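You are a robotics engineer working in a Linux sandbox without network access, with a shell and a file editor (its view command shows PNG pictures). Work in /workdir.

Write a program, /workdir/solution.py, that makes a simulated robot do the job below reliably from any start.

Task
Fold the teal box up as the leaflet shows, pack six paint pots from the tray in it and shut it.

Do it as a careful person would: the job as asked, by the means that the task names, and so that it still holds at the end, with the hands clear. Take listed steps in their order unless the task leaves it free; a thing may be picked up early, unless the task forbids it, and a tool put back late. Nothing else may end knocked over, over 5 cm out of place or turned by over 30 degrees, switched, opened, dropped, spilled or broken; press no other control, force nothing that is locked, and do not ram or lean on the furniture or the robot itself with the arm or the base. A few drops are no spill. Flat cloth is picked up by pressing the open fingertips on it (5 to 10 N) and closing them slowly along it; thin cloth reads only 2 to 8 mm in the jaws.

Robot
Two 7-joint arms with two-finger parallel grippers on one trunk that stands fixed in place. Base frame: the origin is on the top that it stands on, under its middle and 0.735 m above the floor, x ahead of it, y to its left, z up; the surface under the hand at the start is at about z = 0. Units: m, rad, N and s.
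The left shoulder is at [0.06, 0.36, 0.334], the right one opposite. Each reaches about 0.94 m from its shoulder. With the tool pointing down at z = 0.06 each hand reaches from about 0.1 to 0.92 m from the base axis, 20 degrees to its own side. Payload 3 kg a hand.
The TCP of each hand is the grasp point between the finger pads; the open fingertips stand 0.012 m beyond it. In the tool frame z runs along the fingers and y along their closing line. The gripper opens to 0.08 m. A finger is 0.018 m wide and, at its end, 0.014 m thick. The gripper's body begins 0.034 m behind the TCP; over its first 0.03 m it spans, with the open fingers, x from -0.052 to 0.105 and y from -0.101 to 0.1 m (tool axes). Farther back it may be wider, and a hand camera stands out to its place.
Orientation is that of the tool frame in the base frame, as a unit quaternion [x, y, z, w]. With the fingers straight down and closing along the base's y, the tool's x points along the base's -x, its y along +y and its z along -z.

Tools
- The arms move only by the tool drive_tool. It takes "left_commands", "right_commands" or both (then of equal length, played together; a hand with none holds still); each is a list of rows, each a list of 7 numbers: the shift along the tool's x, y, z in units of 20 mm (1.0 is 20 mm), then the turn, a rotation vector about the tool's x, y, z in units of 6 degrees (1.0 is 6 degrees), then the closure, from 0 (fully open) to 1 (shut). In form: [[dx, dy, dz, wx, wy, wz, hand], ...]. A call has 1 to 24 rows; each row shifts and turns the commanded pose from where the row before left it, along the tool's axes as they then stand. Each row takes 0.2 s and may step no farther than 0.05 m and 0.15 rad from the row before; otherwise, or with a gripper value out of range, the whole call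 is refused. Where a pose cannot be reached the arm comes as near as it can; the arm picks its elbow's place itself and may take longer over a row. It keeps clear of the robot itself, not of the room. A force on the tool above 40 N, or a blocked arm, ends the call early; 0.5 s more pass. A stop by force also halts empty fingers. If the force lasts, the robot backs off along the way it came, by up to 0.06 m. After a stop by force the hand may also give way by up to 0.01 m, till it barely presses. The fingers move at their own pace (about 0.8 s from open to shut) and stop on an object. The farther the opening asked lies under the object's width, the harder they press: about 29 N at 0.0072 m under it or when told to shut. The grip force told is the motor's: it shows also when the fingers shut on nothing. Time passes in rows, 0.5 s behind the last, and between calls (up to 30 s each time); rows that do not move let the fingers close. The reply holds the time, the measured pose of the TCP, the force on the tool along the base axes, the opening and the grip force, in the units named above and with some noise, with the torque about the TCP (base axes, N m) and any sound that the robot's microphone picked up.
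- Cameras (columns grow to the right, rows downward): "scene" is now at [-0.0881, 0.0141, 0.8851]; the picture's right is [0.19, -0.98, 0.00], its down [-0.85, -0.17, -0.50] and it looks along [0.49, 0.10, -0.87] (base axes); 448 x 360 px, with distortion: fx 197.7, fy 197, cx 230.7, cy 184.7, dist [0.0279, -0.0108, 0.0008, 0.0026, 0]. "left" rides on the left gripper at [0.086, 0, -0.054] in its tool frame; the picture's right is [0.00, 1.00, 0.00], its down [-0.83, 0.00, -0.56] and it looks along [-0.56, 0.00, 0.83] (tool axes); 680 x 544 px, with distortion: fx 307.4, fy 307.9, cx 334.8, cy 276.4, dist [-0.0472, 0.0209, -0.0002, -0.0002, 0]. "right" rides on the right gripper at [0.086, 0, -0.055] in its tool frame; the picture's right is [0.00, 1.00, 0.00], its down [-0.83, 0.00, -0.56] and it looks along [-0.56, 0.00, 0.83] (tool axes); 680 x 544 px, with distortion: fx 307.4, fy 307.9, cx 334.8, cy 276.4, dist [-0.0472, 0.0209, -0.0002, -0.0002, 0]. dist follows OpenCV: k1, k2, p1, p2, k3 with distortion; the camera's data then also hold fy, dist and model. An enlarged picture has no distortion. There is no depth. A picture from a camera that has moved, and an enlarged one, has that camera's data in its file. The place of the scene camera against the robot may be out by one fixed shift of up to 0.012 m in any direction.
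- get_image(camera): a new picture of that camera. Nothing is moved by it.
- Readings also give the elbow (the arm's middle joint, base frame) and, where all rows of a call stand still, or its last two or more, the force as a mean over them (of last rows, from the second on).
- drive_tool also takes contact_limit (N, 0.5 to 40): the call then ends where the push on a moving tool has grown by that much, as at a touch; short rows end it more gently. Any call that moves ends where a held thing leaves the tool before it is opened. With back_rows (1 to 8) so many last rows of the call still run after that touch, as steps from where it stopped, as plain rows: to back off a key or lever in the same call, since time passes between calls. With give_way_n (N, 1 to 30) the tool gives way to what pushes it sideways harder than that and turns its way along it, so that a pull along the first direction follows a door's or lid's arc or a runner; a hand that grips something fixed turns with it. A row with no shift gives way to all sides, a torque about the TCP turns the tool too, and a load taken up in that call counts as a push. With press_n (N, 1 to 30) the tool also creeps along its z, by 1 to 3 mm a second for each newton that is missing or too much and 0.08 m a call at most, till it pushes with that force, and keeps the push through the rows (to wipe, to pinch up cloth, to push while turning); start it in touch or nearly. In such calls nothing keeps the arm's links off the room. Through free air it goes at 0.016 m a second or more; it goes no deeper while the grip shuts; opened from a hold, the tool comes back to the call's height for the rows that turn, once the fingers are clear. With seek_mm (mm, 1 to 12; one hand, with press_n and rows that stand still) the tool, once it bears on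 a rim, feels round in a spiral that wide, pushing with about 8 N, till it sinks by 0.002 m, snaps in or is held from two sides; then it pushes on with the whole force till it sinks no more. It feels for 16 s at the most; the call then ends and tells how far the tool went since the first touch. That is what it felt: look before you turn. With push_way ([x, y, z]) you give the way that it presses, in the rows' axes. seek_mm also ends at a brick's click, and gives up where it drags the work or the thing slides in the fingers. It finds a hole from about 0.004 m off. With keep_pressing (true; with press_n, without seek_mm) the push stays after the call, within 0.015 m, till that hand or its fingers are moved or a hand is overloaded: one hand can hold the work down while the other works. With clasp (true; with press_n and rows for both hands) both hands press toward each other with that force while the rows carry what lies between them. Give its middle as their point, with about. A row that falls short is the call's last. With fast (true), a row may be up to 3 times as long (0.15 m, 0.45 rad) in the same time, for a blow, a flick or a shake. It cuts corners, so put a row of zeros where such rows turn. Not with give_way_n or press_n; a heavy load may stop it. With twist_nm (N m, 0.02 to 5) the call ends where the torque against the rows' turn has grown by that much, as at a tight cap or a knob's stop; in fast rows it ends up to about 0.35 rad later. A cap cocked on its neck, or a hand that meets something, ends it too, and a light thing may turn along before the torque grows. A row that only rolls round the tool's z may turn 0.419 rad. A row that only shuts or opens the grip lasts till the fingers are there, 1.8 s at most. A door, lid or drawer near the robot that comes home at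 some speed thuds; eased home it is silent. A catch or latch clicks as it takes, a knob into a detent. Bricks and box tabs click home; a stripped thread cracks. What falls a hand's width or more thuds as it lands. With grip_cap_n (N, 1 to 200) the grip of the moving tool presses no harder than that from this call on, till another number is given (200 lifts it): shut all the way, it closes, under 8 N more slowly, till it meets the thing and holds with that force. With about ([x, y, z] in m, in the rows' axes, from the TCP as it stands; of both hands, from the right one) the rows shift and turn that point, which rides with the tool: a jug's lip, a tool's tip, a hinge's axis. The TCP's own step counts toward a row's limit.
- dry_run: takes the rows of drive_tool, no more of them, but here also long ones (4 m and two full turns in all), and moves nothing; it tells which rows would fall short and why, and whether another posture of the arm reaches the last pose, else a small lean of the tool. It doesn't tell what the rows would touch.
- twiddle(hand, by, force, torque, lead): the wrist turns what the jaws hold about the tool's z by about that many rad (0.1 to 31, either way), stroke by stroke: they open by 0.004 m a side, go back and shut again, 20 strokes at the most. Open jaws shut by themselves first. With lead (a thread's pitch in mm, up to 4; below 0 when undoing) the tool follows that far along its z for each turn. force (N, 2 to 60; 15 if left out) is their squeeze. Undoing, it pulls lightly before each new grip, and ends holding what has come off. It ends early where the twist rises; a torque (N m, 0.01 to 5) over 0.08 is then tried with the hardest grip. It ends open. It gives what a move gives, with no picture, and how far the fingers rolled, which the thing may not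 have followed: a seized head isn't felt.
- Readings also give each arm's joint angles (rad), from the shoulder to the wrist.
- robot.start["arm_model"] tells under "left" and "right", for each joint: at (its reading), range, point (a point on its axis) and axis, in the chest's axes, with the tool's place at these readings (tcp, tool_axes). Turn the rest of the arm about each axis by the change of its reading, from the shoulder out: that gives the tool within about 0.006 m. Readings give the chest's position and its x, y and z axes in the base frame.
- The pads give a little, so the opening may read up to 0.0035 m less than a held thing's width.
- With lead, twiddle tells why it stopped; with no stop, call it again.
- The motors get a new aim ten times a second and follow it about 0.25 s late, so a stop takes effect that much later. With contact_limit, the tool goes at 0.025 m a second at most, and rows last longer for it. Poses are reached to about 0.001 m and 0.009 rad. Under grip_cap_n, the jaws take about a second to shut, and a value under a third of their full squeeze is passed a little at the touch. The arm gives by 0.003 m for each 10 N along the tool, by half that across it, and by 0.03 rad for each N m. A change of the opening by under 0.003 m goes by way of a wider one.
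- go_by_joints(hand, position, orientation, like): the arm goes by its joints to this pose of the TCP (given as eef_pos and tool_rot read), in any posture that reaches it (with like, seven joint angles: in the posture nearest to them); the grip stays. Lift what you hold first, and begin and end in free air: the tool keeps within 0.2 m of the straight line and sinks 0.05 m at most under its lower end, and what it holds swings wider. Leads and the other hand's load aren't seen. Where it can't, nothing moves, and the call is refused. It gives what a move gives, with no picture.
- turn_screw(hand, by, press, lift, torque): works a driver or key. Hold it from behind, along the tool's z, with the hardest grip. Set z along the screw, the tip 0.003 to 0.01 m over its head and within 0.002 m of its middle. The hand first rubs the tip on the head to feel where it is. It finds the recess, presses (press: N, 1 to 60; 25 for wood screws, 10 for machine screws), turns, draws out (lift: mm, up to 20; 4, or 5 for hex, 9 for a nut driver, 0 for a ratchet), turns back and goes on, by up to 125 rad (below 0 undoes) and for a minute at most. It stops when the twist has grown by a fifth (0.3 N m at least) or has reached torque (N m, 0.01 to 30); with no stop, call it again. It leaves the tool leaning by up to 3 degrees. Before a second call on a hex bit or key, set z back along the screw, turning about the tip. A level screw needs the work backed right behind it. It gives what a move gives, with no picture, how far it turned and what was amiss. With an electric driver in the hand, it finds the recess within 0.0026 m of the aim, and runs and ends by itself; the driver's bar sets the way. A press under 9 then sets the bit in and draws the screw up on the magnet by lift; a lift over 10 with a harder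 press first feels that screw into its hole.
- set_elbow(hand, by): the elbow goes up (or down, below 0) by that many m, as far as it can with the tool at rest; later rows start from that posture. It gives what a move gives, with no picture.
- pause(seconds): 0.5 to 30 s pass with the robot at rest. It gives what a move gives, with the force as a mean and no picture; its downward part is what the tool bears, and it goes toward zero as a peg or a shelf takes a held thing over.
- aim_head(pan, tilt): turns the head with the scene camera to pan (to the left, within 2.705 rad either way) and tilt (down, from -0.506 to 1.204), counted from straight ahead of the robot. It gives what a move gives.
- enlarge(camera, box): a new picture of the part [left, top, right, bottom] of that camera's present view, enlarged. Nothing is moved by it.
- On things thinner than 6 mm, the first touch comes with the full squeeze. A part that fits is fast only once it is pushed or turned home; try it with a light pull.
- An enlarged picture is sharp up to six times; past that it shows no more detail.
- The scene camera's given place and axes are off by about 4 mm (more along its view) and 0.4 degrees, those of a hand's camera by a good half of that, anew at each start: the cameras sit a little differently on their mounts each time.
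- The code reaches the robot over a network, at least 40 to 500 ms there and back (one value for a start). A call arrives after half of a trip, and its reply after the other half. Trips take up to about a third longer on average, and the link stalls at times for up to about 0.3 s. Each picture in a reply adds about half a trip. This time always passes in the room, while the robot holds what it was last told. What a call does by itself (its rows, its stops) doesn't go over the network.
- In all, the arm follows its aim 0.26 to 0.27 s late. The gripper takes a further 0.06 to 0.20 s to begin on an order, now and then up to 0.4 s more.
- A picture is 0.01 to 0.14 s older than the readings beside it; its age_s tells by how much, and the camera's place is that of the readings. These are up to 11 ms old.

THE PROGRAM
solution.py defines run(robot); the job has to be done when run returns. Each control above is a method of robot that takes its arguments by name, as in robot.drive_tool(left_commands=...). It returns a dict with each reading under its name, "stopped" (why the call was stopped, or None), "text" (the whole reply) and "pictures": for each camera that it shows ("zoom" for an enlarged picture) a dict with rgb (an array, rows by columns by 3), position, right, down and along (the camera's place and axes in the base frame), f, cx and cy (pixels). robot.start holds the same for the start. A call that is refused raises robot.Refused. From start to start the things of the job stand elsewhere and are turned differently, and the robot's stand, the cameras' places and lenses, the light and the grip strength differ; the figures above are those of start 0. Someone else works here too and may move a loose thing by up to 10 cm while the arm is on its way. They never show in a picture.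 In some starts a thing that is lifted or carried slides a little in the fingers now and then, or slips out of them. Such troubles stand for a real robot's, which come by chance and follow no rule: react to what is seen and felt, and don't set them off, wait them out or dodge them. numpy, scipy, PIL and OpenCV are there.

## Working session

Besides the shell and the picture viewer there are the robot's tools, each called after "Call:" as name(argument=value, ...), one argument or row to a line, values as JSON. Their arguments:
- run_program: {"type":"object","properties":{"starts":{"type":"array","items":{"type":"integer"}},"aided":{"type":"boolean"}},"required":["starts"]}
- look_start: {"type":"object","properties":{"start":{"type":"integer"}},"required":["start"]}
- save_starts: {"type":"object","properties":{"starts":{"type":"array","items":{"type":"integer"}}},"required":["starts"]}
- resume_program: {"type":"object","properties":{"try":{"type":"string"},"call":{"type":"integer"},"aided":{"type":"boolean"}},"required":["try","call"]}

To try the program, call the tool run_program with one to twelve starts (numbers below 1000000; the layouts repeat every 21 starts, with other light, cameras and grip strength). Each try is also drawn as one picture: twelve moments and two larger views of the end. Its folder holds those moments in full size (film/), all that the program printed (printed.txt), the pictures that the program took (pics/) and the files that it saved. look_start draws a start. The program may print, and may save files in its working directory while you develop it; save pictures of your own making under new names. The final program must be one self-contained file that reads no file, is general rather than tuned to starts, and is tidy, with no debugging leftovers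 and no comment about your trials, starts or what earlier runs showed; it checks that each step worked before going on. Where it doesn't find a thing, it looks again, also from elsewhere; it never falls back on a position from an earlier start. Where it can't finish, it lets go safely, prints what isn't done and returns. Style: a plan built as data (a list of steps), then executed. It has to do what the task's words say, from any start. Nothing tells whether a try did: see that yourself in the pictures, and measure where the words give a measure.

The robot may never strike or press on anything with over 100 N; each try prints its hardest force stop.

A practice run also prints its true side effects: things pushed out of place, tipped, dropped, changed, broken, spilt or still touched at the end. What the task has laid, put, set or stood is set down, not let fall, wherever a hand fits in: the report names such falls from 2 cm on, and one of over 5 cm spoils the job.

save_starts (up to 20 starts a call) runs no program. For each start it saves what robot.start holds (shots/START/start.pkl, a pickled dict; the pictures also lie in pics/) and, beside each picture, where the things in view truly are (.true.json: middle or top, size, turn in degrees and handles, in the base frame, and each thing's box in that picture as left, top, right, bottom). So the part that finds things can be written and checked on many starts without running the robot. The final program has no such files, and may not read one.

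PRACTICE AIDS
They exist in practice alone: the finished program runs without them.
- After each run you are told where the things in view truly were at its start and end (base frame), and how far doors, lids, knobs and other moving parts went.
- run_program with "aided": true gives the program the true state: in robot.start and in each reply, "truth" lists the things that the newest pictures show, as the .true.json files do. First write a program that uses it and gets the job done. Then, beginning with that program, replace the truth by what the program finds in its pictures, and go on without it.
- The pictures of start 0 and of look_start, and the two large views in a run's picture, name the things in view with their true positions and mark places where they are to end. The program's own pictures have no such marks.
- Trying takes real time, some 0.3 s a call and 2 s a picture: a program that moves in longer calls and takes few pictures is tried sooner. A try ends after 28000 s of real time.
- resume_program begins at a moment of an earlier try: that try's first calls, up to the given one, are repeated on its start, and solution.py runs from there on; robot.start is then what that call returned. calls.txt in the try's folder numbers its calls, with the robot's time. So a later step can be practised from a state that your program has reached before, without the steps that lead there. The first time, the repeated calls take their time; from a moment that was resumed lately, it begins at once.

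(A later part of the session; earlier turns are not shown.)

```bash
cd /workdir && cat src/10_util.py src/20_arm.py src/30_box.py
```

```text
"""Fold the teal mailer box, pack the six paint pots in it and shut it.

One hand holds the card down while the other folds it. The job is the list PLAN at the end of this file.
Each step offers many ways of doing it, a planner picks one that both arms can reach, and the result is
checked before the next step begins. Lengths in the box's or the tool's own frame are mm, all others m.
"""
import itertools
from collections import namedtuple

import cv2
import numpy as np
from scipy import ndimage, optimize, sparse, spatial
from scipy.sparse import csgraph
from scipy.spatial.transform import Rotation

MM = 0.001
X, Y, UP = np.eye(3)
HANDS = ("left", "right")
OTHER = {"left": "right", "right": "left"}


class Failed(Exception):
    """A step did not have the result it should have."""


def unit(v):
    v = np.asarray(v, float)
    return v / np.linalg.norm(v, axis=-1, keepdims=True)


def length(v):
    return np.sqrt(np.einsum("...i,...i", v, v))


def turn(axis, degrees):
    """Rotation matrix about a unit axis; a stack of them for an array of angles."""
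    K = np.array([[0, -axis[2], axis[1]], [axis[2], 0, -axis[0]], [-axis[1], axis[0], 0]])
    angle = np.radians(np.asarray(degrees, float))[..., None, None]
    return np.eye(3) + np.sin(angle) * K + (1 - np.cos(angle)) * (K @ K)


def heading(degrees):
    return turn(UP, degrees) @ X


def bearing(v):
    return np.degrees(np.arctan2(v[1], v[0]))


def wrap(degrees):
    return (degrees + 180) % 360 - 180


def pointing_down(closing, lean=(0, 0, 0)):
    """Tool axes with the closing line on the given bearing and the wrist leaning by a vector of degrees."""
    y = heading(closing)
    tilt = Rotation.from_rotvec(np.cross(UP, lean), degrees=True).as_matrix()
    return tilt @ np.column_stack([np.cross(y, -UP), y, -UP])


def block_distance(points, low, high):
    """Signed distance from points to an axis-parallel block."""
    out = np.maximum(low - points, points - high)
    return length(np.maximum(out, 0)) + np.minimum(np.maximum(np.maximum(out[..., 0], out[..., 1]), out[..., 2]), 0)


# ---------------------------------------------------------------- shape and kinematics of the arms

TIP, FINGER_WIDTH, FINGER_THICKNESS, WIDE_OPEN = 12.3, 18, 14, 80
HAND_BLOCKS = np.array([                    # opposite corners in the tool frame
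    [(-19, -101, -50), (19, 101, -34)], [(-28, -102, -100), (28, 102, -50)], [(-52, -18, -80), (-26, 18, -43)],
    [(73, -22, -84), (111, 22, -46)], [(0, -15, -110), (100, 15, -76)], [(-42, -42, -300), (42, 42, -100)]], float)
HAND_BALLS = np.array(                      # centre and radius in the tool frame
    [[0, y, -67, 33] for y in (-74, -37, 0, 37, 74)]
    + [[-33, 0, -62, 25], [92, 0, -65, 27], [58, 0, -90, 20], [0, -60, -128, 30], [0, 70, -105, 20],
       [0, 0, -125, 46], [0, 0, -165, 47], [0, 0, -207, 49], [0, 0, -250, 49]]) * MM


def finger_blocks(gap):
    pad = gap / 2
    one = np.array([[(-9, pad, -5), (9, pad + 14, TIP)], [(-10, pad, -15), (10, pad + 19, -5)],
                    [(-10, pad, -34), (10, pad + 25, -15)]])
    return np.sort(np.concatenate([one, one * (1, -1, 1)]), axis=1)


def corners(blocks):
    return np.array([c for low, high in blocks for c in itertools.product(*zip(low, high))])


def fingertip(R, way, gap=0, side=None):
    """The point of the fingertips (or of one side's) that lies farthest along a direction, from the TCP."""
    points = np.array([(sx * x, sy * (gap / 2 + y), z) for x, z in ((6.5, TIP), (9, TIP - 2.5)) for sx in (-1, 1)
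                       for y in (0, FINGER_THICKNESS) for sy in ((side,) if side else (-1, 1))]) @ R.T
    reach = points @ way
    return points[reach > reach.max() - 0.1].mean(0)


def angle_about(axis, u, v):
    return np.arctan2(np.cross(u, v) @ axis, np.sum(u * v, -1) - (u @ axis) * (v @ axis))


def angles_about(outer, inner, u, v, sign):
    """Angles about two axes at right angles that take u to v."""
    along_outer, along_inner = v @ outer, u @ inner
    rest = np.sum(v * v, -1) - along_outer ** 2 - along_inner ** 2
    across = sign * np.sqrt(np.where(rest < 0, np.nan, rest))
    between = sum(a[..., None] * b for a, b in
                  ((along_outer, outer), (along_inner, inner), (across, np.cross(outer, inner))))
    return angle_about(outer, between, v), angle_about(inner, u, between)


def apply(R, v):
    return (R @ v[..., None])[..., 0]


def inverse(R):
    return np.swapaxes(R, -1, -2)


class Arm:
    """Kinematics of one arm for whole batches of joint angles, and its shape as a set of balls."""

    def __init__(self, model, chest):
        self.at = np.array(model["at"])
        self.low, self.high = np.array(model["range"]).T
        self.points = np.array(model["point"]) + chest
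        self.axes = unit(model["axis"])
        self.tcp = np.array(model["tcp"]) + chest
        self.tool = np.array(model["tool_axes"]).T
        shoulder, _, upper, elbow, wrist = self.points[:5]
        up = unit(upper - shoulder)
        fore = self.axes[4] * np.sign(self.axes[4] @ (wrist - elbow))
        knuckle = self.tcp - 0.207 * self.tool[:, 2]
        balls = [(0, shoulder + s * self.axes[1], 0.066) for s in (-0.065, 0, 0.065)]
        balls += [(0, shoulder + s * self.axes[1] - 0.07 * UP, 0.064) for s in (-0.04, 0.04)]
        balls += [(1, shoulder + s * self.axes[1] + 0.07 * up, 0.064) for s in (-0.04, 0.04)]
        balls += [(2, shoulder + s * up, 0.062) for s in (0.13, 0.19, 0.25)]
        balls += [(3, elbow + s * self.axes[3], 0.062) for s in (-0.055, 0, 0.055)]
        balls += [(4, wrist - s * fore, 0.06) for s in (0.32, 0.27, 0.22)]
        balls += [(4, wrist - s * fore + o * self.axes[5], r) for s, o, r in
                  ((0.17, 0.04, 0.045), (0.125, 0.075, 0.035), (0.075, 0.085, 0.037), (0, 0.075, 0.055), (0, 0, 0.055))]
        balls += [(5, (wrist + knuckle) / 2, 0.05)]
        balls += [(6, self.tcp + self.tool @ b[:3], b[3]) for b in HAND_BALLS]
        self.link, self.centre, self.radius = (np.array(column) for column in zip(*balls))

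    def joint(self, i, radians):
        return turn(self.axes[i], np.degrees(radians))

    def links(self, q):
        """Rotation and shift of each link against the reference posture."""
        R, t = np.broadcast_to(np.eye(3), (len(q), 3, 3)), np.zeros((len(q), 3))
        links = []
        for i, point in enumerate(self.points):
            fixed = R @ point + t
            R = R @ self.joint(i, q[:, i] - self.at[i])
            t = fixed - R @ point
            links.append((R, t))
        return links

    def tool_pose(self, q):
        R, t = self.links(q)[6]
        return R @ self.tcp + t, R @ self.tool

    def balls(self, q):
        return np.concatenate([inverse(R @ self.centre[self.link == i].T) + t[:, None]
                               for i, (R, t) in enumerate(self.links(q))], axis=1)

    def slack(self, q):
        return np.minimum(q - self.low, self.high - q).min(-1)

    def postures(self, p, R, rolls=40):
        """Joint angles that reach each tool pose, over the last joint's whole range, and their poses' numbers."""
        shoulder, elbow, wrist, knuckle = self.points[[0, 3, 4, 6]]
        pose, q7, flip, side = (g.ravel() for g in np.meshgrid(
            np.arange(len(p)), np.linspace(self.low[6] + 0.1, self.high[6] - 0.1, rolls) - self.at[6],
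            (-1, 1), (-1, 1), indexing="ij"))
        R7 = (R @ self.tool.T)[pose]
        R6 = R7 @ self.joint(6, -q7)
        reach = p[pose] + R7 @ (knuckle - self.tcp) + R6 @ (wrist - knuckle) - shoulder
        a, b = wrist - elbow, shoulder - elbow
        cosine = (a @ a + b @ b - np.sum(reach * reach, 1)) / (2 * length(a) * length(b))
        q4 = angle_about(self.axes[3], a, b) - np.arccos(np.where(abs(cosine) > 1, np.nan, cosine))
        R4 = self.joint(3, q4)
        q5, q6 = angles_about(*self.axes[4:6], apply(inverse(R6), -reach), inverse(R4) @ b - a, flip)
        R3 = R6 @ inverse(R4 @ self.joint(4, q5) @ self.joint(5, q6))
        q1, q2 = angles_about(*self.axes[:2], np.broadcast_to(self.axes[2], reach.shape), R3 @ self.axes[2], side)
        q3 = angle_about(self.axes[2], self.axes[1], inverse(self.joint(0, q1) @ self.joint(1, q2)) @ R3 @ self.axes[1])
        middle = (self.low + self.high) / 2
        q = (np.column_stack([q1, q2, q3, q4, q5, q6, q7]) + self.at - middle + np.pi) % (2 * np.pi) - np.pi + middle
        good = self.slack(q) > 0
        return q[good], pose[good]

    def follow(self, q, p, R):
        """Where the joints end when the tool goes straight to a pose with the least joint motion; nan if it cannot."""
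        q, busy = q.copy(), np.flatnonzero(np.isfinite(q[:, 0]))
        for _ in range(16):
            links = self.links(q[busy])
            tcp, tool = links[6][0] @ self.tcp + links[6][1], links[6][0] @ self.tool
            miss = np.hstack([p[busy] - tcp, np.cross(tool, R[busy], axis=1).sum(2) / 2])
            size = np.maximum(length(miss[:, :3]) / 0.05, length(miss[:, 3:]) / 0.25)
            axes = np.stack([turned @ axis for (turned, _), axis in zip(links, self.axes)], 1)
            levers = np.stack([tcp - turned @ point - t for (turned, t), point in zip(links, self.points)], 1)
            JT = np.concatenate([np.cross(axes, levers), axes], axis=2)
            wanted = (miss / np.maximum(size, 1)[:, None])[..., None]
            q[busy] += (JT @ np.linalg.solve(inverse(JT) @ JT + 1e-4 * np.eye(6), wanted))[..., 0]
            busy = busy[size > 0.1]
            if not len(busy):
                break
        q[busy] = np.nan
        return q


# ---------------------------------------------------------------- the box and the things around it
# Box frame: origin under the middle of the base, x to the right side, y toward the lid.

CARD = 3.2
INSIDE = np.array([82.4, 68.4])             # half the room between the folded walls
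RIM_Y, RIM_HEIGHT = -73.3, 54.5             # top of the folded front wall
POTS, POT_RADIUS, POT_HEIGHT, TRAY_FLOOR = 6, 19, 27, 4
TRAY_SIZE = np.array([0.22, 0.15, 0.012])
LEAFLET_SIZE, LEAFLET_SLANT = np.array([0.42, 0.193, 0.265]), 0.14
TABLE_LEFT = 0.5                            # beyond this y the card may overhang the table
PLACE_SCALE = np.array([1, 1, 0.003])       # makes a turn of the box comparable with a shift

Panel = namedtuple("Panel", "parent hinge out reach outline")


def cut_blank():
    """The panels as they lie flat: the middle of each hinge, the way out to the free edge and the outline."""
    panels = {}

    def add(name, parent, hinge, out, outline):
        outline = np.array([(*corner, CARD / 2) for corner in outline])
        hinge, out = np.array([*hinge, CARD / 2]), np.array([*out, 0.0])
        panels[name] = Panel(parent, hinge, out, ((outline - hinge) @ out).max(), outline)

    def across(name, parent, out, half):
        add(name, parent, (0, half[0][1]), (0, out), half + [(-x, y) for x, y in half[::-1]])

    across("base", None, 1, [(84, -76.5), (84, 76.5)])
    across("front wall", "base", -1, [(84, -76.5), (84, -127.5)])
    across("wall top", "front wall", -1, [(84, -127.5), (82, -134)])
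    across("inner wall", "wall top", -1, [(80, -134), (77.5, -182)])
    across("back wall", "base", 1, [(83.5, 76.5), (83.5, 127.5)])
    across("lid", "back wall", 1, [(79.5, 127.5), (79.5, 270.5)])
    across("lid flap", "lid", 1, [(73, 270.5), (62, 312.5)])
    wing = [(79.5, 133), (88, 135), (97, 142), (107, 156), (114, 167), (121.5, 182), (121.5, 247), (79.5, 263)]
    ear = [(87, 73.2), (87, 131), (123, 131), (132.5, 112), (132.5, 73.2)]
    for side, sx in (("left", -1), ("right", 1)):
        add(f"{side} side", "base", (84 * sx, 0), (sx, 0),
            [(sx * x, y) for x, y in ((84, -73.2), (134.5, -73.2), (134.5, 73.2), (84, 73.2))])
        add(f"{side} lid wing", "lid", (79.5 * sx, 214.5), (sx, 0), [(sx * x, y) for x, y in wing])
        for end, sy in (("front", -1), ("back", 1)):
            add(f"{side} {end} ear", f"{side} side", (84 * sx, 73.2 * sy), (0, sy), [(sx * x, sy * y) for x, y in ear])
    return panels


PANELS = cut_blank()


def along_outline(outline, spacing):
    return np.concatenate([np.linspace(a, b, int(np.ceil(length(b - a) / spacing)), endpoint=False)
                           for a, b in zip(outline, np.roll(outline, -1, 0))])


def cover(outline):
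    middle = outline.mean(0)
    return np.concatenate([along_outline(middle + (outline - middle) * scale, spacing)
                           for scale, spacing in ((1, 8), (0.6, 15), (0.25, 20))])


PANEL_POINTS = {name: cover(panel.outline) for name, panel in PANELS.items()}

# A tool pose to pass. If it names the states that the box may then be in, the planner checks it.
Way = namedtuple("Way", "p R gap speed folds", defaults=(0, 0.12, None))


class Box:
    """Where the box lies and how far each crease is folded, in degrees."""

    def __init__(self, x, y, yaw, folds=None):
        self.place = np.array([x, y, yaw], float)
        self.origin, self.axes = np.array([x, y, 0.0]), turn(UP, yaw)
        self.folds = dict(folds or {})

    def moved(self, place):
        return Box(*place, self.folds)

    def folded(self, folds):
        return Box(*self.place, {**self.folds, **folds})

    def world(self, points):
        return self.origin + np.asarray(points) * MM @ self.axes.T

    def local(self, points):
        return (points - self.origin) @ self.axes / MM

    def placed(self, ways):
        return [way._replace(p=self.world(way.p), R=self.axes @ way.R) for way in ways]

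    def frames(self):
        frames = {}
        for name, panel in PANELS.items():
            R, t = frames.get(panel.parent, (np.eye(3), np.zeros(3)))
            turned = R @ turn((panel.out[1], -panel.out[0], 0), self.folds.get(name, 0))
            frames[name] = turned, R @ panel.hinge + t - turned @ panel.hinge
        return frames

    def points(self):
        frames = self.frames()
        return self.world(np.concatenate([p @ frames[name][0].T + frames[name][1] for name, p in PANEL_POINTS.items()]))

    def gone(self, other):
        """How far the farthest corner of the blank has to go to lie as the other does."""
        ends = [(x, y, 0) for x in (-84, 84) for y in (-182, 312)]
        return length(self.world(ends) - other.world(ends)).max()

    def holds(self, pot):
        return (abs(self.local(pot)[:2]) < INSIDE).all()

    def raised_points(self):
        points = self.points()
        return points[points[:, 2] > 2 * CARD * MM]


def post_distance(points, x, y, radius, top):
    return np.maximum(np.hypot(points[..., 0] - x, points[..., 1] - y) - radius, points[..., 2] - top)


def in_frame(points, place):
    return (points - (place[0], place[1], 0)) @ turn(UP, place[2])


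class Room:
    """All that is to be kept clear of besides the box. Places are (x, y, yaw)."""

    def __init__(self, shoulders):
        self.shoulders = shoulders
        self.leaflet = None             # middle of its lower edge, its x along that edge and its y to its back
        self.tray = None
        self.pots = []                  # middles of their lids

    def robot_distance(self, points):
        parts = [post_distance(points, -0.015, 0, 0.03, 2), post_distance(points, 0, 0, 0.052, 0.08),
                 block_distance(points, (-0.09, -0.032, 0.06), (0.075, 0.032, 0.105))]
        for x, y, z in self.shoulders:
            parts += [post_distance(points, x, y, 0.072, z - 0.1),
                      block_distance(points, (x - 0.155, y - 0.095, -1), (x - 0.02, y + 0.095, 0.09))]
        return np.min(parts, axis=0)

    def leaflet_distance(self, points):
        if self.leaflet is None:
            return block_distance(points, (0.3, -2, -1), (2, 2, LEAFLET_SIZE[2]))
        p = in_frame(points, self.leaflet)
        width, depth, height = LEAFLET_SIZE
        return np.maximum(block_distance(p, (-width / 2, 0, -1), (width / 2, depth, height)),
                          p @ unit((0, -height, LEAFLET_SLANT)))

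    def tray_distance(self, points):
        return block_distance(in_frame(points, self.tray), -TRAY_SIZE * (0.5, 0.5, 100), TRAY_SIZE * (0.5, 0.5, 1))

    def bounds_distance(self, points):
        """The arms keep off the far wall, under its shelf and over whatever lies beyond the right arm."""
        return np.min([0.74 - points[..., 0], block_distance(points, (0.46, -2, 0.69), (2, 2, 2)),
                       block_distance(points, (0.14, -2, -1), (2, -0.33, 0.05))], axis=0)

    def distance(self, points):
        return np.min([self.robot_distance(points), self.leaflet_distance(points), self.bounds_distance(points)], axis=0)

    def card_distance(self, points, passing=False):
        """Flat card can pass under the robot's feet, though it cannot be worked on there."""
        robot = np.where(passing & (points[..., 2] < 2 * CARD * MM), 1, self.robot_distance(points))
        return np.min([robot, self.leaflet_distance(points), self.bounds_distance(points), self.tray_distance(points)], axis=0)

    def settle(self, box):
        """The nearest place at which the box has room around it."""
        def faults(change):
            crowding = np.maximum(0.035 - self.card_distance(box.moved(box.place + change / PLACE_SCALE).points()[::3]), 0)
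            return np.append(change, 2 * length(crowding))

        return box.place + optimize.least_squares(faults, np.zeros(3), x_scale=0.01, max_nfev=25).x / PLACE_SCALE

    def slide(self, box, goal, count=12):
        """Places by which the box gets to a goal on the table, on a short way that keeps off the things around."""
        points = box.local(box.points())[::3] * MM

        def places(inner):
            return np.vstack([box.place, inner.reshape(-1, 3) / PLACE_SCALE, goal])

        def faults(inner):
            all_places = places(inner)
            cloud = points @ inverse(turn(UP, all_places[:, 2])) + (all_places * (1, 1, 0))[:, None]
            crowding = length(np.maximum(0.014 - self.card_distance(cloud, passing=True), 0))
            return np.append(np.diff(all_places * PLACE_SCALE, axis=0), 2 * crowding)

        straight = np.linspace(box.place, goal, count + 1)[1:-1] * PLACE_SCALE
        return places(optimize.least_squares(faults, straight.ravel(), x_scale=0.01, max_nfev=25).x)

    def handy_spot(self, near, spare):
        """The free place for a pot on the tray that is nearest to a point."""
        grid = np.array(list(itertools.product(np.linspace(-0.07, 0.07, 15), (-0.035, 0, 0.035), [0])))
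        spots = grid @ turn(UP, self.tray[2]).T + (*self.tray[:2], (TRAY_FLOOR + POT_HEIGHT) * MM)
        return min(spots, key=lambda spot: length(spot - near) + sum(length(spot - pot) < 0.06 for pot in self.pots if pot is not spare))

    def pot_points(self, spare=None):
        rim = heading(np.arange(0, 360, 24)) * (POT_RADIUS - CARD / 2) * MM - CARD / 2 * MM * UP
        return np.concatenate([np.zeros((0, 3))] + [pot + rim for pot in self.pots if pot is not spare])
```

```bash
cd /workdir && cat src/50_rig.py src/60_planner.py
```

```text
# ---------------------------------------------------------------- driving the robot

class Rig:
    """Turns tool poses into the robot's rows, and keeps track of what each hand was last told."""

    def __init__(self, robot):
        self.robot, self.now, self.heard = robot, robot.start, ""
        self.aim = {hand: self.pose(hand) for hand in HANDS}
        self.gap = {hand: min(self.opening(hand), WIDE_OPEN) for hand in HANDS}

    def pose(self, hand):
        return np.array(self.now[hand + "_eef_pos"]), Rotation.from_quat(self.now[hand + "_tool_rot"]).as_matrix()

    def joints(self, hand):
        return np.array(self.now[hand + "_joint angles"])

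    def force(self, hand):
        return np.array(self.now.get(hand + "_mean force", self.now[hand + "_force"]))

    def opening(self, hand):
        return self.now[hand + "_opening"] / MM

    def squeezes(self, hand):
        return self.opening(hand) > max(self.gap[hand], 0.5) + 1 and self.now[hand + "_grip_force"] > 5

    def take(self, reply, may_stop=False):
        self.now = reply
        self.heard += str(reply.get("heard", ""))
        if reply["stopped"]:
            self.aim = {hand: self.pose(hand) for hand in HANDS}
            if not may_stop:
                raise Failed(reply["stopped"])

    def row(self, hand, shift=(0, 0, 0), rotation=(0, 0, 0)):
        closure = np.clip(1 - self.gap[hand] / WIDE_OPEN, 0, 1)
        return [float(v) for v in (*np.divide(shift, 0.02), *np.degrees(rotation) / 6, closure)]

    def send(self, hand, rows, may_stop=False, **options):
        for i in range(0, len(rows), 24):
            self.take(self.robot.drive_tool(**{hand + "_commands": rows[i:i + 24]}, **options),
                      may_stop or "contact_limit" in options)
            if self.now["stopped"]:
                return
        if "press_n" in options:
            self.aim[hand] = self.pose(hand)
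        self.check_aim(hand)

    def drive(self, hand, ways, rest=0, **options):
        rows = []
        for way in ways:
            p, R = self.aim[hand]
            self.aim[hand], self.gap[hand] = (way.p, way.R), way.gap
            rotation = Rotation.from_matrix(R.T @ way.R).as_rotvec()
            n = int(np.ceil(max(length(way.p - p) / (0.2 * way.speed), length(rotation) / 0.12, 0.5)))
            rows += [self.row(hand, (way.p - p) / n @ R @ Rotation.from_rotvec(rotation * i / n).as_matrix(), rotation / n)
                     for i in range(n)]
        self.send(hand, rows + [self.row(hand)] * rest, **options)

    def shift(self, hand, by, speed=0.12, **options):
        p, R = self.aim[hand]
        self.drive(hand, [Way(p + by, R, self.gap[hand], speed, None)], **options)

    def lift(self, hand, to):
        """Go straight up to a height from a pose in which the arm may be bent by its own push."""
        p, R = self.aim[hand]
        count = int(np.ceil((to - p[2]) / 0.024))
        if count > 0:
            self.take(self.robot.drive_tool(**{hand + "_commands": [self.row(hand, (to - p[2]) / count * UP @ R)] * count}))
            self.aim[hand] = self.pose(hand)

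    def grip(self, hand, gap, **options):
        self.gap[hand] = gap
        self.send(hand, [self.row(hand)], **options)

    def downward(self, hand):
        return [float(v) for v in -UP @ self.aim[hand][1]]

    def press(self, hand, newtons):
        for may_stop in (True, True, False):
            self.send(hand, [self.row(hand)] * 3, may_stop, press_n=newtons, push_way=self.downward(hand), keep_pressing=True)
            if not self.now["stopped"]:
                return

    def bear(self, hand, gaps, newtons, shift=np.zeros(3), **options):
        """Keep a hard push on while the jaws go through some gaps. A stop by force only ends this one push."""
        rows = []
        for self.gap[hand] in gaps:
            rows.append(self.row(hand, shift @ self.aim[hand][1] / len(gaps)))
        if newtons:
            options.update(press_n=newtons, keep_pressing=True)
        self.take(self.robot.drive_tool(**{hand + "_commands": rows}, **options), may_stop=True)
        self.aim[hand] = self.pose(hand)

    def swing(self, hand, arm, q):
        """Go to a posture by the joints; False if the robot will not."""
        (p,), (R,) = arm.tool_pose(q[None])
        try:
            self.take(self.robot.go_by_joints(hand=hand, position=p.tolist(), like=q.tolist(),
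                                              orientation=Rotation.from_matrix(R).as_quat().tolist()))
        except self.robot.Refused:
            return False
        self.aim[hand] = p, R
        self.check_aim(hand)
        return True

    def check_aim(self, hand):
        if length(self.pose(hand)[0] - self.aim[hand][0]) > 0.014:
            self.aim[hand] = self.pose(hand)
            raise Failed(f"the {hand} hand fell short of its aim")


# ---------------------------------------------------------------- choosing postures and routes

PARKED = {"left": (0.36, 0.50, 0.31), "right": (0.36, -0.48, 0.31)}
WRIST_BERTH, WRIST_FROM_BASE = 0.062, 0.25      # the robot keeps a wrist so far from the other arm and from its own base
PALM_FROM_BASE = 0.153                          # and a palm from the other base
FOLDED_ELBOW = 2.83                             # it does not go by its joints to a posture with the elbow bent more

# Lists of ways in the box's frame, from free air to free air, and whether the fingers may touch raised card on them.
Path = namedtuple("Path", "legs cost touches", defaults=(True,))
Option = namedtuple("Option", "cost hand path q")       # q: the joints at each way that names its folds


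def penalty(room, least, plenty):
    return np.where(room >= least, (np.maximum(plenty - room, 0) / (plenty - least)) ** 2, np.inf)


def blocks_room(p, R, blocks, points):
    """How far the blocks of a tool keep from points on the middle of a card, for each of several tool poses."""
    if not len(points):
        return np.ones(len(p))
    local = ((points - p[:, None]) @ R / MM).astype(np.float32)
    room = np.min([block_distance(local, low, high).min(1) for low, high in blocks.astype(np.float32)], axis=0)
    return (room - CARD / 2) * MM


def unlike(options, tried):
    return [option for option in options if option.hand != tried.hand or length(option.q[0] - tried.q[0]) > 0.3]


class Planner:
    def __init__(self, arms, room, rng):
        self.arms, self.room, self.rng = arms, room, rng
        self.whim = 0                   # random cost added to each path, so that a new try goes another way
        self.radius = arms["left"].radius
        link = arms["left"].link
        self.inner, self.moving, self.outer = link < 3, link > 1, link > 4
        wrist = length(arms["left"].centre - arms["left"].points[4]) < 0.05
        self.wrist, self.palm = np.argmax(wrist), np.argmax(link == 6) + np.arange(1, 4)
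        self.apart = np.add.outer(self.radius, self.radius) + WRIST_BERTH * (np.outer(wrist, link > 3) | np.outer(link > 3, wrist))
        self.parked = {}
        for hand in HANDS:
            q = arms[hand].postures(np.array([PARKED[hand]]), pointing_down(90)[None])[0]
            self.parked[hand] = q[np.argmin(abs(q[:, [0, 2, 4]]).sum(1))]

    def between(self, a, b):
        """Least gap between each set of balls in a and each set in b."""
        gaps = spatial.distance.cdist(a.reshape(-1, 3), b.reshape(-1, 3)).reshape(*a.shape[:2], *b.shape[:2])
        return (gaps - self.apart[:, None]).min((1, 3))

    def berth(self, option, other):
        """How far an arm keeps, all along its path, from the other one in a given posture."""
        return self.between(self.arms[option.hand].balls(option.q), self.arms[OTHER[option.hand]].balls(other[None])).min()

    def arm_room(self, hand, q):
        """How far the arm keeps from the room and from itself."""
        balls = self.arms[hand].balls(q)
        room = (self.room.distance(balls[:, self.moving]) - self.radius[self.moving]).min(1)
        own = length(balls[:, self.outer, None] - balls[:, None, self.inner]) - self.radius[self.inner]
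        wrist = length((balls[:, self.wrist] - self.arms[hand].points[0])[:, :2]) - WRIST_FROM_BASE
        palm = length((balls[:, self.palm] - self.arms[OTHER[hand]].points[0])[..., :2]).min(1) - PALM_FROM_BASE
        return np.min([room, (own.min(2) - self.radius[self.outer]).min(1), wrist, palm], axis=0)

    def strain(self, hand, q):
        arm = self.arms[hand]
        cost = penalty(arm.slack(q), 0.04, 0.3) + penalty(q[:, 3], 0.75, 1.2) + 0.08 * abs(q[:, 4]) + 0.03 * abs(q[:, 2])
        cost += penalty(length(np.sin(q[:, [1, 5]])), 0.12, 0.25)       # shoulder and wrist both straight
        good = np.isfinite(cost)
        cost[good] += penalty(self.arm_room(hand, q[good]), 0.008, 0.045)
        return cost

    def hand_cost(self, box, ways, pots, touches):
        """What speaks against each of several tool poses, whichever arm takes it. All have the same folds."""
        p, R, gap = (np.array(column) for column in list(zip(*ways))[:3])
        p, R = box.world(p), box.axes @ R
        points = np.concatenate([box.folded(folds).raised_points() for folds in ways[0].folds] + [pots])
        body = p[:, None] + corners(HAND_BLOCKS) * MM @ inverse(R)
        room = np.minimum(body[..., 2] - CARD * MM, self.room.tray_distance(body)).min(1)
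        good = room > 0
        room[good] = np.minimum(room[good], blocks_room(p[good], R[good], HAND_BLOCKS, points))
        for width in np.unique(gap):
            good = (gap == width) & (room > 0)
            blocks = finger_blocks(width)
            tips = p[good, None] + corners(blocks) * MM @ inverse(R[good])
            room[good] = np.min([room[good], self.room.tray_distance(tips).min(1), self.room.distance(tips).min(1) - 0.003,
                                 blocks_room(p[good], R[good], blocks, pots if touches else points),
                                 np.maximum(TABLE_LEFT - tips[..., 1], tips[..., 2] - 0.01).min(1)], axis=0)
        return penalty(room, 0.0005, 0.008)

    def options(self, box, paths, hands=HANDS, spare=None):
        """The paths that a hand can follow, each in its best postures, cheapest first."""
        keys = [[way for leg in path.legs for way in leg if way.folds] for path in paths]
        pots, keep = self.room.pot_points(spare), max(2, 300 // len(paths))
        base = np.zeros(len(paths))
        for ways in zip(*keys):
            alive = np.flatnonzero(np.isfinite(base))
            if len(alive):
                base[alive] = np.maximum(base[alive], self.hand_cost(box, [ways[i] for i in alive], pots, paths[0].touches))
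        base += [path.cost + self.whim * self.rng.random() for path in paths]
        alive = np.flatnonzero(np.isfinite(base))
        P, R = (np.array([[way[k] for way in ways] for ways in keys]) for k in (0, 1))
        P, R, found = box.world(P), box.axes @ R, []
        for hand in hands:
            q, index = self.arms[hand].postures(P[alive, 0], R[alive, 0])
            index, cost = alive[index], np.where(q[:, 3] < FOLDED_ELBOW, self.strain(hand, q), np.inf)
            order = np.lexsort((cost, index))
            rank = np.arange(len(order)) - np.searchsorted(index[order], index[order])
            order = order[(rank < keep) & np.isfinite(cost[order])]
            Q, index, cost = [q[order]], index[order], cost[order]
            for t in range(1, P.shape[1]):
                Q.append(self.arms[hand].follow(np.where(np.isfinite(cost)[:, None], Q[-1], np.nan), P[index, t], R[index, t]))
                cost = np.maximum(cost, self.strain(hand, Q[-1]))
            cost += 0.2 * np.ptp(np.array(Q)[..., 4], axis=0)
            found += [Option(c + base[i], hand, paths[i], q) for c, i, q in zip(cost, index, np.stack(Q, 1)) if c < np.inf]
        return sorted(found, key=lambda option: option.cost)

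    def choices(self, box, works, holds=(), hands=HANDS, spare=None):
        """Ways to do a move, best first: its cost, the holding hand's option if there is one, the working hand's."""
        works = self.options(box, works, hands, spare)
        if holds and works:
            holds = self.options(box, holds, {OTHER[work.hand] for work in works})
            for least in (0.012, 0.016, 0.022, 0.03):
                cost, hold, work = self.pair(works, holds, least)
                if cost < np.inf:
                    yield cost, hold, work
                    works, holds = unlike(works, work), unlike(holds, hold)
        else:
            works = [work._replace(cost=work.cost + penalty(self.berth(work, self.parked[OTHER[work.hand]]), 0.008, 0.045))
                     for work in works[:500]]
            works = sorted((work for work in works if work.cost < np.inf), key=lambda work: work.cost)
            for _ in range(6):
                if works:
                    yield works[0].cost, works[0]
                    works = unlike(works, works[0])

    def pair(self, works, holds, least):
        """The cheapest working and holding option whose arms keep so far apart."""
        bound, found = np.inf, (None, None)
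        for hand in HANDS:
            theirs = [option for option in holds if option.hand != hand][:900]
            if not theirs:
                continue
            balls = self.arms[OTHER[hand]].balls(np.array([option.q[-1] for option in theirs]))
            for work in [option for option in works if option.hand == hand][:120]:
                cost, crowding = work.cost + np.array([option.cost for option in theirs]), np.zeros(len(theirs))
                for pose in self.arms[hand].balls(work.q)[::-1]:
                    alive = cost + crowding < bound
                    if alive.any():
                        crowding[alive] = np.maximum(crowding[alive], penalty(self.between(pose[None], balls[alive])[0], least, 0.045))
                best = np.argmin(cost + crowding)
                if cost[best] + crowding[best] < bound:
                    bound, found = cost[best] + crowding[best], (theirs[best], work)
        return bound, *found

    def route(self, hand, start, goal, other, points, gap, direct):
        """Postures that lead from start to goal by straight joint moves, or None. other: the other arm's joints."""
        arm, other = self.arms[hand], self.arms[OTHER[hand]].balls(other[None])
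        blocks = np.concatenate([HAND_BLOCKS, finger_blocks(gap), [[(-20, -20, 0), (20, 20, 30)]]])

        def rooms(q):
            p, R = arm.tool_pose(q)
            lowest = (p[:, None] + corners(blocks) * MM @ inverse(R))[..., 2].min(1)
            return np.column_stack([self.arm_room(hand, q), self.between(arm.balls(q), other)[:, 0],
                                    blocks_room(p, R, blocks, points), lowest - 0.03])

        ends = rooms(np.array([start, goal]))
        least = np.minimum(ends.min(0) - 0.003, 0.022)
        if ends[1, 1] < 0.005:
            return None

        def clear(a, b):
            q = np.linspace(a, b, 3 + int(length(b - a) / 0.07))
            p = arm.tool_pose(q)[0]
            return (length(p - np.linspace(p[0], p[-1], len(p))).max() < 0.17 and p[:, 2].min() > p[[0, -1], 2].min() - 0.035
                    and (rooms(q) > least).all())

        if direct and clear(start, goal):
            return [goal]
        p, R = arm.tool_pose(np.array([start, goal]))
        rng = self.rng
        end = rng.integers(2, size=80)
        lifted = arm.follow(np.array([start, goal])[end], p[end] + rng.uniform((-0.1, -0.15, 0), (0.1, 0.15, 0.2), (80, 3)), R[end])
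        between = start + rng.uniform(0, 1, (400, 1)) * (goal - start) + rng.normal(0, 0.4, (400, 7))
        nodes = np.vstack([lifted, between])
        nodes = nodes[(arm.slack(nodes) > 0.08) & (nodes[:, 3] < FOLDED_ELBOW)]
        nodes = nodes[(rooms(nodes) > 0.022).all(1) & (arm.tool_pose(nodes)[1][:, 2, 2] < -0.6)]
        nodes = np.vstack([start, goal, nodes[:150]])
        cost = spatial.distance.cdist(nodes, nodes) + 0.5
        cost[0, 1], checked = np.inf, set()
        for _ in range(300):
            before = csgraph.dijkstra(cost, indices=0, return_predecessors=True)[1]
            if before[1] < 0:
                break
            chain = [1]
            while chain[0]:
                chain.insert(0, before[chain[0]])
            for edge in zip(chain, chain[1:]):
                if edge not in checked and not clear(*nodes[list(edge)]):
                    cost[edge] = np.inf
                    break
                checked.add(edge)
            else:
                return list(nodes[chain[1:]])
        return None
```

```bash
cd /workdir && cat src/70_moves.py
```

```text
# ---------------------------------------------------------------- the ways to make each move

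AS_IT_IS = [{}]
HOVER = 85                      # height of the fingertips between moves
SKIM = 0.7                      # their height over the table when they catch a flat edge
DRAG_SPEED = 0.01               # m/s at which flat card slides without chattering
EAR_TURN = 143                  # degrees to which pinching jaws can turn an ear
POT_GRASP = 12                  # how far they reach down a pot
POT_RELEASE = 45                # the gap to which they open inside the box
POT_CARRY = 95                  # height of a pot's lid on its way into the box
PACKING = [(-27, 39, 160), (-51, 2, 110), (-6, 1, 46), (-30, -36, 167), (40, 19, 120), (30, -24, 15)]


def spring_back(degrees):
    """Where a crease comes to rest after it was folded so far."""
    return max(0.0, 0.6 * (degrees - 15))


def above(p, height=HOVER + TIP):
    return np.array([p[0], p[1], height])


def lean_cost(lean):
    return 0.5 * (length(lean) / 30) ** 2


def hold_paths(area, states, rng, height=CARD, count=1500):
    """A fingertip presses somewhere on a rectangle of level card, clear of the panels in all the given states."""
    paths = []
    for _ in range(count):
        spot = np.append(rng.uniform(*area), height)
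        lean = heading(rng.uniform(0, 360)) * rng.uniform(0, 32)
        R = pointing_down(rng.uniform(0, 360), lean)
        gap = WIDE_OPEN if abs(R[2, 1]) > 0.1 and rng.random() < 0.5 else 0
        p = spot - fingertip(R, -UP, gap)
        down = [Way(above(p, p[2] + HOVER), R, gap, folds=AS_IT_IS), Way(p + 30 * UP, R, gap, folds=AS_IT_IS),
                Way(p + 10 * UP, R, gap), Way(p + 3 * UP, R, gap, 0.02)]
        paths.append(Path([down, [Way(p, R, gap, folds=states)]], lean_cost(lean), False))
    return paths


def view_paths(closing):
    """The hand hovers high over the blank, turned to about a given bearing, for its camera's sake."""
    return [Path([[Way(np.array([x, y, 190]), pointing_down(closing + skew), folds=AS_IT_IS)]], np.hypot(x, y - 50) / 100 + abs(skew) / 50)
            for x, y, skew in itertools.product((-50, 0, 50), (-30, 10, 50, 90), (-20, 0, 20))]


def brace_paths(box):
    """The two fingertips come down on the two back ears and close, which draws both sides upright."""
    paths = []
    y = 73.2 + 45 * np.cos(np.radians(np.mean([box.folds[side + " back ear"] for side in HANDS])))
    for half, lean in itertools.product((0, 180), (0, 8, 15, 22, 30)):
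        R = pointing_down(half, lean * Y)

        def at(z, gap, **more):
            return Way(np.array([0, y, z]) - TIP * R[:, 2], R, gap, **more)

        down = [at(HOVER, 80, folds=AS_IT_IS), at(63, 80)] + [at(z, gap, speed=0.012) for z, gap in np.linspace((54, 80), (41, 42), 10)]
        paths.append(Path([down, [at(43, 42, folds=AS_IT_IS)]], lean_cost(2 * lean * Y)))
    return paths


def on_arc(panel, angle, radius, along, under):
    """A point at a radius from a flat-lying hinge, so far under the middle plane of the panel folded by angle."""
    R = turn(np.cross(panel.out, UP), angle)
    return panel.hinge + along * np.cross(panel.out, UP) + R @ (radius * panel.out - under * UP)


def facing(panel, skews, side_leans, out_leans):
    """Tool axes whose closing line points about across a hinge, each with its cost."""
    for half, skew, side, out in itertools.product((0, 180), skews, side_leans, out_leans):
        lean = side * np.cross(panel.out, UP) + out * panel.out
        yield pointing_down(bearing(panel.out) + half + skew, lean), lean_cost(lean) + 0.2 * bool(skew)


def places_along(name):
    return (-55, -25, 0, 25, 55) if "side" in name else (-15, 0, 15)


def pry_paths(name, to=65, bite=8):
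    """A fingertip bites the free edge of a flat panel and leads it up around its hinge."""
    panel, paths = PANELS[name], []
    for (R, cost), along in itertools.product(facing(panel, (0,), (0, -15, 15, -28, 28), (0,)), places_along(name)):
        edge = fingertip(R, -panel.out - 0.5 * UP)
        under = CARD / 2 - SKIM - edge[2] + fingertip(R, -UP)[2]
        low, free = (on_arc(panel, a, panel.reach + r, along, under) - edge for a, r in ((0, 7), (to - 15, 12)))
        down = [Way(above(low), R, folds=AS_IT_IS), Way(low + 10 * UP, R), Way(low + 2.5 * UP, R, 0, 0.02)]
        lift = [Way(on_arc(panel, a, panel.reach - bite, along, under) - edge, R, 0, 0.04 if a else 0.012,
                    [{name: a}] if a == to else None) for a in np.linspace(0, to, 10)]
        leave = [Way(free, R, 0, 0.05), Way(above(free), R, folds=AS_IT_IS)]
        paths.append(Path([down, [Way(low, R, 0, 0.005, AS_IT_IS)], lift[:1], lift[1:], leave], cost + (along / 80) ** 2))
    return paths


def sweep_paths(box, name, to):
    """A fingertip gets behind a half-raised panel, folds it well past upright and lets it come back."""
    panel, start, paths = PANELS[name], box.folds[name], []
    for (R, cost), along in itertools.product(facing(panel, (0, 45, 90, 135), (0, -22, 22), (0, 15)), places_along(name)):
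        edge = fingertip(R, -panel.out - UP)

        def at(angle):
            if angle < 90:
                return on_arc(panel, angle, panel.reach, along, CARD / 2) - 10 * UP - edge
            return on_arc(panel, angle, panel.reach - 10, along, CARD / 2) - edge

        first, last = at(start) + 14 * panel.out, at(spring_back(to) - 12)
        down = [Way(above(first), R, folds=AS_IT_IS), Way(first, R, folds=AS_IT_IS)]
        fold = [Way(at(a), R, 0, 0.05 if i < 11 else 0.015, [{name: a}] if i in (6, 12) else None)
                for i, a in enumerate(np.linspace(start, to, 13))]
        back = [Way(at(a), R, 0, 0.06) for a in np.linspace(to, spring_back(to) - 12, 6)[1:]]
        paths.append(Path([down, fold, back, [Way(above(last + 10 * panel.out), R)]], cost))
    return paths


def ear_paths(box, name, to=EAR_TURN):
    """The jaws pinch an upright ear from above and turn it around its hinge."""
    panel, paths = PANELS[name], []
    start, rest = box.folds.get(name, 0), spring_back(to)
    for half, lean in itertools.product((0, 180), (0, -12, 12)):
        def at(angle, gap, height=28, **more):
            R = turn(UP, angle * np.sign(panel.hinge[0] * panel.hinge[1]))
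            tool = R @ pointing_down(half, lean * panel.out)
            return Way(above(panel.hinge + 46 * R @ panel.out, height) - TIP * tool[:, 2], tool, gap, **more)

        down = [at(start, 56, HOVER, folds=AS_IT_IS), at(start, 56, folds=AS_IT_IS)]
        fold = [at(a, 0, folds=[{name: a}] if i % 4 == 3 else None) for i, a in enumerate(np.linspace(start, to, 25)[1:])]
        back = [at(a, 0) for a in np.linspace(to, rest, 11)[1:]]
        paths.append(Path([down, fold + back, [at(rest, 24, HOVER, folds=[{name: rest}])]], lean_cost(lean * X)))
    return paths


def clamp_paths(name):
    """The open jaws straddle a side and clamp its back ear flat against it, so that the ear stays in for good."""
    paths = []
    for half, lean in itertools.product((0, 180), (0, -15, 15, -28, 28)):
        R = pointing_down(half, lean * Y)

        def at(y, gap, z=30, **more):
            return Way(np.array([PANELS[name].hinge[0], y, z]) - TIP * R[:, 2], R, gap, **more)

        down = [at(110, 78, z, folds=AS_IT_IS) for z in (HOVER, 30)]
        fold = [at(y, gap, speed=0.05) for y, gap in ((58, 78), (52, 66), (47, 54), (43, 42), (40, 30), (38, 20), (38, 11))]
        fold[-1] = fold[-1]._replace(folds=[{name: 170}])
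        paths.append(Path([down, fold, fold[-2::-1] + [at(88, 78), at(88, 78, HOVER, folds=AS_IT_IS)]], lean_cost(lean * Y)))
    return paths


def rolled(*degrees):
    return dict(zip(("front wall", "wall top", "inner wall"), degrees))


FRONT_UP = [    # leading edge of the fingertip (y, z) and the folds of the front's three creases
    (-180, 12, (0, 0, 25)), (-163, 38, (6, 6, 40)), (-138, 61, (20, 10, 50)), (-118, 70, (30, 10, 58)),
    (-100, 77, (45, 10, 58)), (-77, 80, (62, 10, 58)), (-55, 78, (78, 10, 58)), (-37, 73, (91, 10, 58))]
ROLL_OVER = [   # tip of the inner finger's pad (y, z), gap between the pads and the folds
    (-152, 66, 36, (31, 0, 42)), (-114, 80, 36, (51, 4, 58)), (-72, 80, 36, (75, 8, 66)), (-54, 70, 36, (88, 9, 72)),
    (-48, 59, 36, (91, 11, 78)), (-46, 44, 36, (91, 13, 106)), (-48, 33, 33, (91, 16, 116)), (-53, 24, 27, (91, 25, 120)),
    (-59, 17, 21, (91, 45, 115)), (-63, 16, 17, (91, 60, 110)), (-66, 16, 13, (90, 80, 97))]


def front_paths():
    """A fingertip gets behind the raised inner wall and pushes the whole front up against the ears."""
    paths = []
    for (R, cost), x in itertools.product(facing(PANELS["front wall"], (0, 90), (0, -15, 15), (0, 12, 24)), (-15, 0, 15)):
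        def at(y, z, **more):
            return Way(np.array([x, y, z]) - fingertip(R, Y - UP), R, **more)

        down = [at(-196, z, folds=AS_IT_IS) for z in (HOVER, 10)]
        push = [at(y, z, speed=0.05, folds=[rolled(*folds)] if i % 2 else None) for i, (y, z, folds) in enumerate(FRONT_UP)]
        paths.append(Path([down, push, [at(-70, 84, speed=0.07), at(-140, 84, speed=0.07), at(-150, 115, folds=AS_IT_IS)]], cost))
    return paths


def roll_paths():
    """One finger pushes the inner wall over the ears and down, while the other backs the front wall."""
    paths = []
    for (R, cost), x in itertools.product(facing(PANELS["front wall"], (0,), (0,), (0,)), (-12, 0, 12)):
        def at(y, z, gap, **more):
            return Way(np.array([x, y - gap / 2, z]) - TIP * R[:, 2], R, gap, **more)

        down = [at(-185, z, 36, folds=AS_IT_IS) for z in (110, 56)]
        over = [at(y, z, gap, speed=0.04 if i < 3 else 0.02, folds=None if i % 3 else [rolled(*folds)])
                for i, (y, z, gap, folds) in enumerate(ROLL_OVER)]
        paths.append(Path([down, over, [at(-55, HOVER, 36, folds=[rolled(90, 88, 92)])]], cost + abs(x) / 100))
    return paths


def raise_paths(to=68):
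    """The jaws pinch a standing wing and swing the lid up around the foot of the back wall."""
    paths, hinge = [], PANELS["back wall"].hinge
    for x, y, half, lean in itertools.product((-79.5, 79.5), (200, 220), (0, 180), (26, 34, 42)):
        tool = pointing_down(half, lean * Y)

        def at(angle, gap, back=0, **more):
            R = turn(X, angle)
            return Way(hinge + R @ ((x, y, 33) - back * tool[:, 2] - hinge), R @ tool, gap, 0.08, **more)

        rest = spring_back(to)
        down = [at(0, 40, back, folds=AS_IT_IS) for back in (70, 0)]
        up = [at(a, 0, folds=[{"back wall": a}] if i % 6 == 5 else None) for i, a in enumerate(np.linspace(0, to, 19)[1:])]
        back = [at(a, 0) for a in np.linspace(to, rest, 9)[1:]]
        paths.append(Path([down, up + back, [at(rest, 30, 70, folds=[{"back wall": rest}])]], abs(lean - 34) / 40))
    return paths


# Swing of the lid from flat (0) to shut (180), the rear fingertip's distance from its end, lean, gap and the flap's fold.
LID_OVER = [(20, 7, 50, 80, 59), (50, 17, 47, 80, 59), (65, 24, 42, 80, 59), (80, 28, 34, 80, 59), (92, 30, 27, 80, 59),
            (104, 30, 20, 80, 59), (116, 30, 15, 80, 59), (128, 30, 12, 80, 59), (142, 30, 9, 80, 59), (156, 30, 6, 80, 59)]
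FLAP_IN = [(156, 40, 6, 64, 59), (156, 40, -2, 64, 59), (156, 39, -7, 58, 72), (157, 38, -11, 51, 85),
           (157, 37, -14, 42, 98), (158, 36, -16, 33, 112), (162, 36, -20, 33, 112), (166, 35, -23, 33, 110)]
LID_DOWN = [(168, 33, -10, 56, 100), (172, 33, 0, 56, 97), (176, 33, 4, 56, 94), (179.5, 33, 4, 56, 90)]


def lid_folds(swing, flap):
    """How a swing of the lid is shared between its two creases."""
    back = np.interp(swing, (0, 30, 85, 115, 180), (0, 30, 76, 89, 90))
    return {"back wall": back, "lid": swing - back, "lid flap": flap}


def steady_paths(rng, count=1200):
    """A fingertip presses on an end of the front wall, from outside so that the lid and its flap can come down."""
    paths, states = [], [lid_folds(row[0], row[-1]) for row in FLAP_IN[1::2]]
    for _ in range(count):
        side = rng.choice((-1, 1))
        lean = heading(side * rng.uniform(20, 90) - 90) * rng.uniform(20, 55)
        R = pointing_down(rng.uniform(0, 360), lean)
        p = np.array([side * 78, RIM_Y, RIM_HEIGHT]) - fingertip(R, -UP)
        down = [Way(p + 60 * UP, R, folds=AS_IT_IS), Way(p + 10 * UP, R), Way(p + 3 * UP, R, 0, 0.02)]
        paths.append(Path([down, [Way(p + 7 * UP, R, folds=states)]], lean_cost(lean / 2), False))
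    return paths


def shut_paths(box):
    """The rear finger pushes the lid over and down, and the front finger tucks the flap in behind the front wall."""
    paths, start = [], box.folds["back wall"] + box.folds.get("lid", 0)
    swings = np.linspace(start, LID_OVER[-1][0], 13)
    rows = np.column_stack([swings] + [np.interp(swings, *np.array(LID_OVER).T[[0, k]]) for k in range(1, 5)])
    for x, half, side in itertools.product((-40, -20, 0, 20, 40), (90, 270), (0, -10, 10, -20, 20)):
        def at(swing, back, lean, gap, flap, off=(0, 0, 0), speed=0.07, checked=False):
            R, t = Box(0, 0, 0, lid_folds(swing, flap)).frames()["lid"]
            tool = turn(X, -lean) @ pointing_down(half, side * X)
            along = R @ Y if swing > 90 - lean else turn(X, -lean) @ UP
            tip = R @ (x, 270.5, 0) + t - back * along + off
            p = tip - TIP * tool[:, 2] - gap / 2 * tool[:, 1] * np.sign(tool[1, 1])
            return Way(p, tool, gap, speed, [lid_folds(swing, flap)] if checked else None)

        down = [at(*rows[0], off=off, checked=True) for off in ((0, 40, 80), (0, 30, 10), (0, 8, -4))]
        over = [at(*row, checked=i % 4 == 0) for i, row in enumerate(rows)]
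        tuck, shut = ([at(*row, speed=0.02, checked=row is table[-1]) for row in table] for table in (FLAP_IN, LID_DOWN))
        leave = [at(*LID_DOWN[-1], off=(0, 0, 60), checked=True)]
        paths.append(Path([down, over, tuck, shut, leave], lean_cost(2 * side * X) + abs(x) / 200))
    return paths


def next_spot(packed, rng):
    """Where the next pot goes and the jaws' bearing there, in the roomiest packing of all that are still to come."""
    jaws, tips = corners(finger_blocks(POT_RELEASE)) * (1, 1, 0), finger_blocks(POT_RELEASE)[[0, 3]]

    def gaps(spots):
        places, found = [np.append(place[:2], 0) for place in packed], []
        for x, y, closing in spots.reshape(-1, 3):
            place, R = np.array([x, y, 0]), turn(UP, closing - 90)
            others = np.reshape(places, (-1, 3)) - place
            found += [INSIDE - abs(place + jaws @ R.T).max(0)[:2], INSIDE - POT_RADIUS - 8 - abs(place[:2]),
                      length(others) - 2 * POT_RADIUS - 1, *(block_distance(others @ R, *tip) - POT_RADIUS for tip in tips)]
            places.append(place)
        return np.concatenate(found)

    def improved(spots):
        return optimize.minimize(lambda v: -v[-1], np.append(spots, 0), method="SLSQP", options={"maxiter": 30, "ftol": 0.01},
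                                 constraints={"type": "ineq", "fun": lambda v: gaps(v[:-1]) - v[-1]}).x[:-1]

    best = improved(PACKING[len(packed):])
    for _ in range(15):
        if gaps(best).min() < 2:
            guess = rng.uniform((-50, -38, 0), (50, 38, 180), (POTS - len(packed), 3))
            best = max(best, improved(guess), key=lambda spots: gaps(spots).min())
    return best[:3]


def pot_paths(lid, goal, bearings, leans=(0, -10, 10)):
    """The jaws take a pot by its lid, lift it just over the walls and set it down, turned to one of some bearings."""
    paths = []
    for take, put, lean, gap in itertools.product(range(0, 360, 20), bearings, leans, (60, 48)):
        def at(top, closing, gap, speed=0.12, folds=AS_IT_IS):
            R = pointing_down(closing) @ turn(Y, lean)
            return Way(top - (POT_GRASP + 8) * UP - (TIP + 8) * R[:, 2], R, gap, speed, folds)

        start, end, twist = above(lid, POT_CARRY), above(goal, POT_CARRY), wrap(put - take)
        across = [at(start + s * (end - start), take + s * twist, 2 * POT_RADIUS) for s in (0, 0.33, 0.67, 1)]
        paths.append(Path([[at(start, take, gap), at(lid, take, gap, 0.06)],
                           across + [at(goal + 10 * UP, put, 2 * POT_RADIUS, 0.06, None)],
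                           [at(goal, put, POT_RELEASE, 0.01)], [at(end, put, POT_RELEASE, folds=None)]],
                          abs(lean) / 20 + abs(twist) / 400 + (60 - gap) / 12, False))
    return paths


def taken_along(boxes, way):
    """A tool pose that goes along with the box to each of its later places, in the frame of the first."""
    return [way._replace(p=boxes[0].local(box.world(way.p)), R=boxes[0].axes.T @ box.axes @ way.R) for box in boxes[1:]]


def drag_paths(boxes, rng, count=500):
    """Both open fingertips press on flat card and take it through a series of places.

    The table rubs at the corners of the panel pressed on, so the card turns along best under tips near those.
    """
    first, last = boxes[0], boxes[-1]
    flat = [PANELS[name].outline[:, :2] for name, (R, _) in first.frames().items() if R[2, 2] > 0.999 and len(PANELS[name].outline) == 4]
    low, high = np.array([np.sort(outline, axis=0)[1:3] for outline in flat]).swapaxes(0, 1)
    twist, paths = np.radians(abs(last.place[2] - first.place[2])), []
    while len(paths) < count:
        R, p = pointing_down(rng.uniform(0, 360)), np.append(rng.uniform(low.min(0), high.max(0)), CARD)
        tips = p + np.outer((-1, 1), R[:, 1]) * (WIDE_OPEN + FINGER_THICKNESS) / 2
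        inside = np.minimum(tips[:, None, :2] - low, high - tips[:, None, :2]).min(2)
        if inside.max(1).min() < 12:
            continue
        on = inside.argmax(1)
        spread = ((tips[:, :2] - low[on]) * (high[on] - tips[:, :2])).sum(1) * twist ** 2
        slip = np.mean(spread / (spread + (length(last.world(tips) - first.world(tips)) / MM) ** 2 + 1))
        lean = rng.choice((-7, 7, -20, 20))
        R = R @ turn(Y, lean)
        p = p - fingertip(R, -UP)
        down = [Way(above(p), R, WIDE_OPEN, folds=AS_IT_IS), Way(p + 10 * UP, R, WIDE_OPEN),
                Way(p + 3 * UP, R, WIDE_OPEN, 0.02, AS_IT_IS)]
        along = taken_along(boxes, Way(p, R, WIDE_OPEN, DRAG_SPEED, AS_IT_IS))
        paths.append(Path([down, along, taken_along(boxes, down[0])[-1:]], 5 * slip + lean_cost(lean * X), False))
    return paths


def carry_paths(boxes):
    """The jaws pinch a standing wall and slide the box through a series of places."""
    first, paths = boxes[0], []
    walls = [PANELS[name] for name in ("left side", "right side") if first.folds.get(name, 0) > 55]
    if first.folds.get("wall top", 0) > 70:
        walls.append(PANELS["front wall"]._replace(hinge=-73.2 * Y))
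    for wall, along in itertools.product(walls, (-30, 0, 30)):
        for R, cost in facing(wall, (0,), (0, -18, 18), (0,)):
            p = above(wall.hinge + along * np.cross(wall.out, UP), 28) - TIP * R[:, 2]
            down = [Way(q, R, 56, folds=AS_IT_IS) for q in (above(p), p)]
            slide = taken_along(boxes, Way(p, R, 0, 0.07, AS_IT_IS))
            paths.append(Path([down, slide, taken_along(boxes, Way(above(p), R, 40, folds=AS_IT_IS))[-1:]], cost))
    return paths
```

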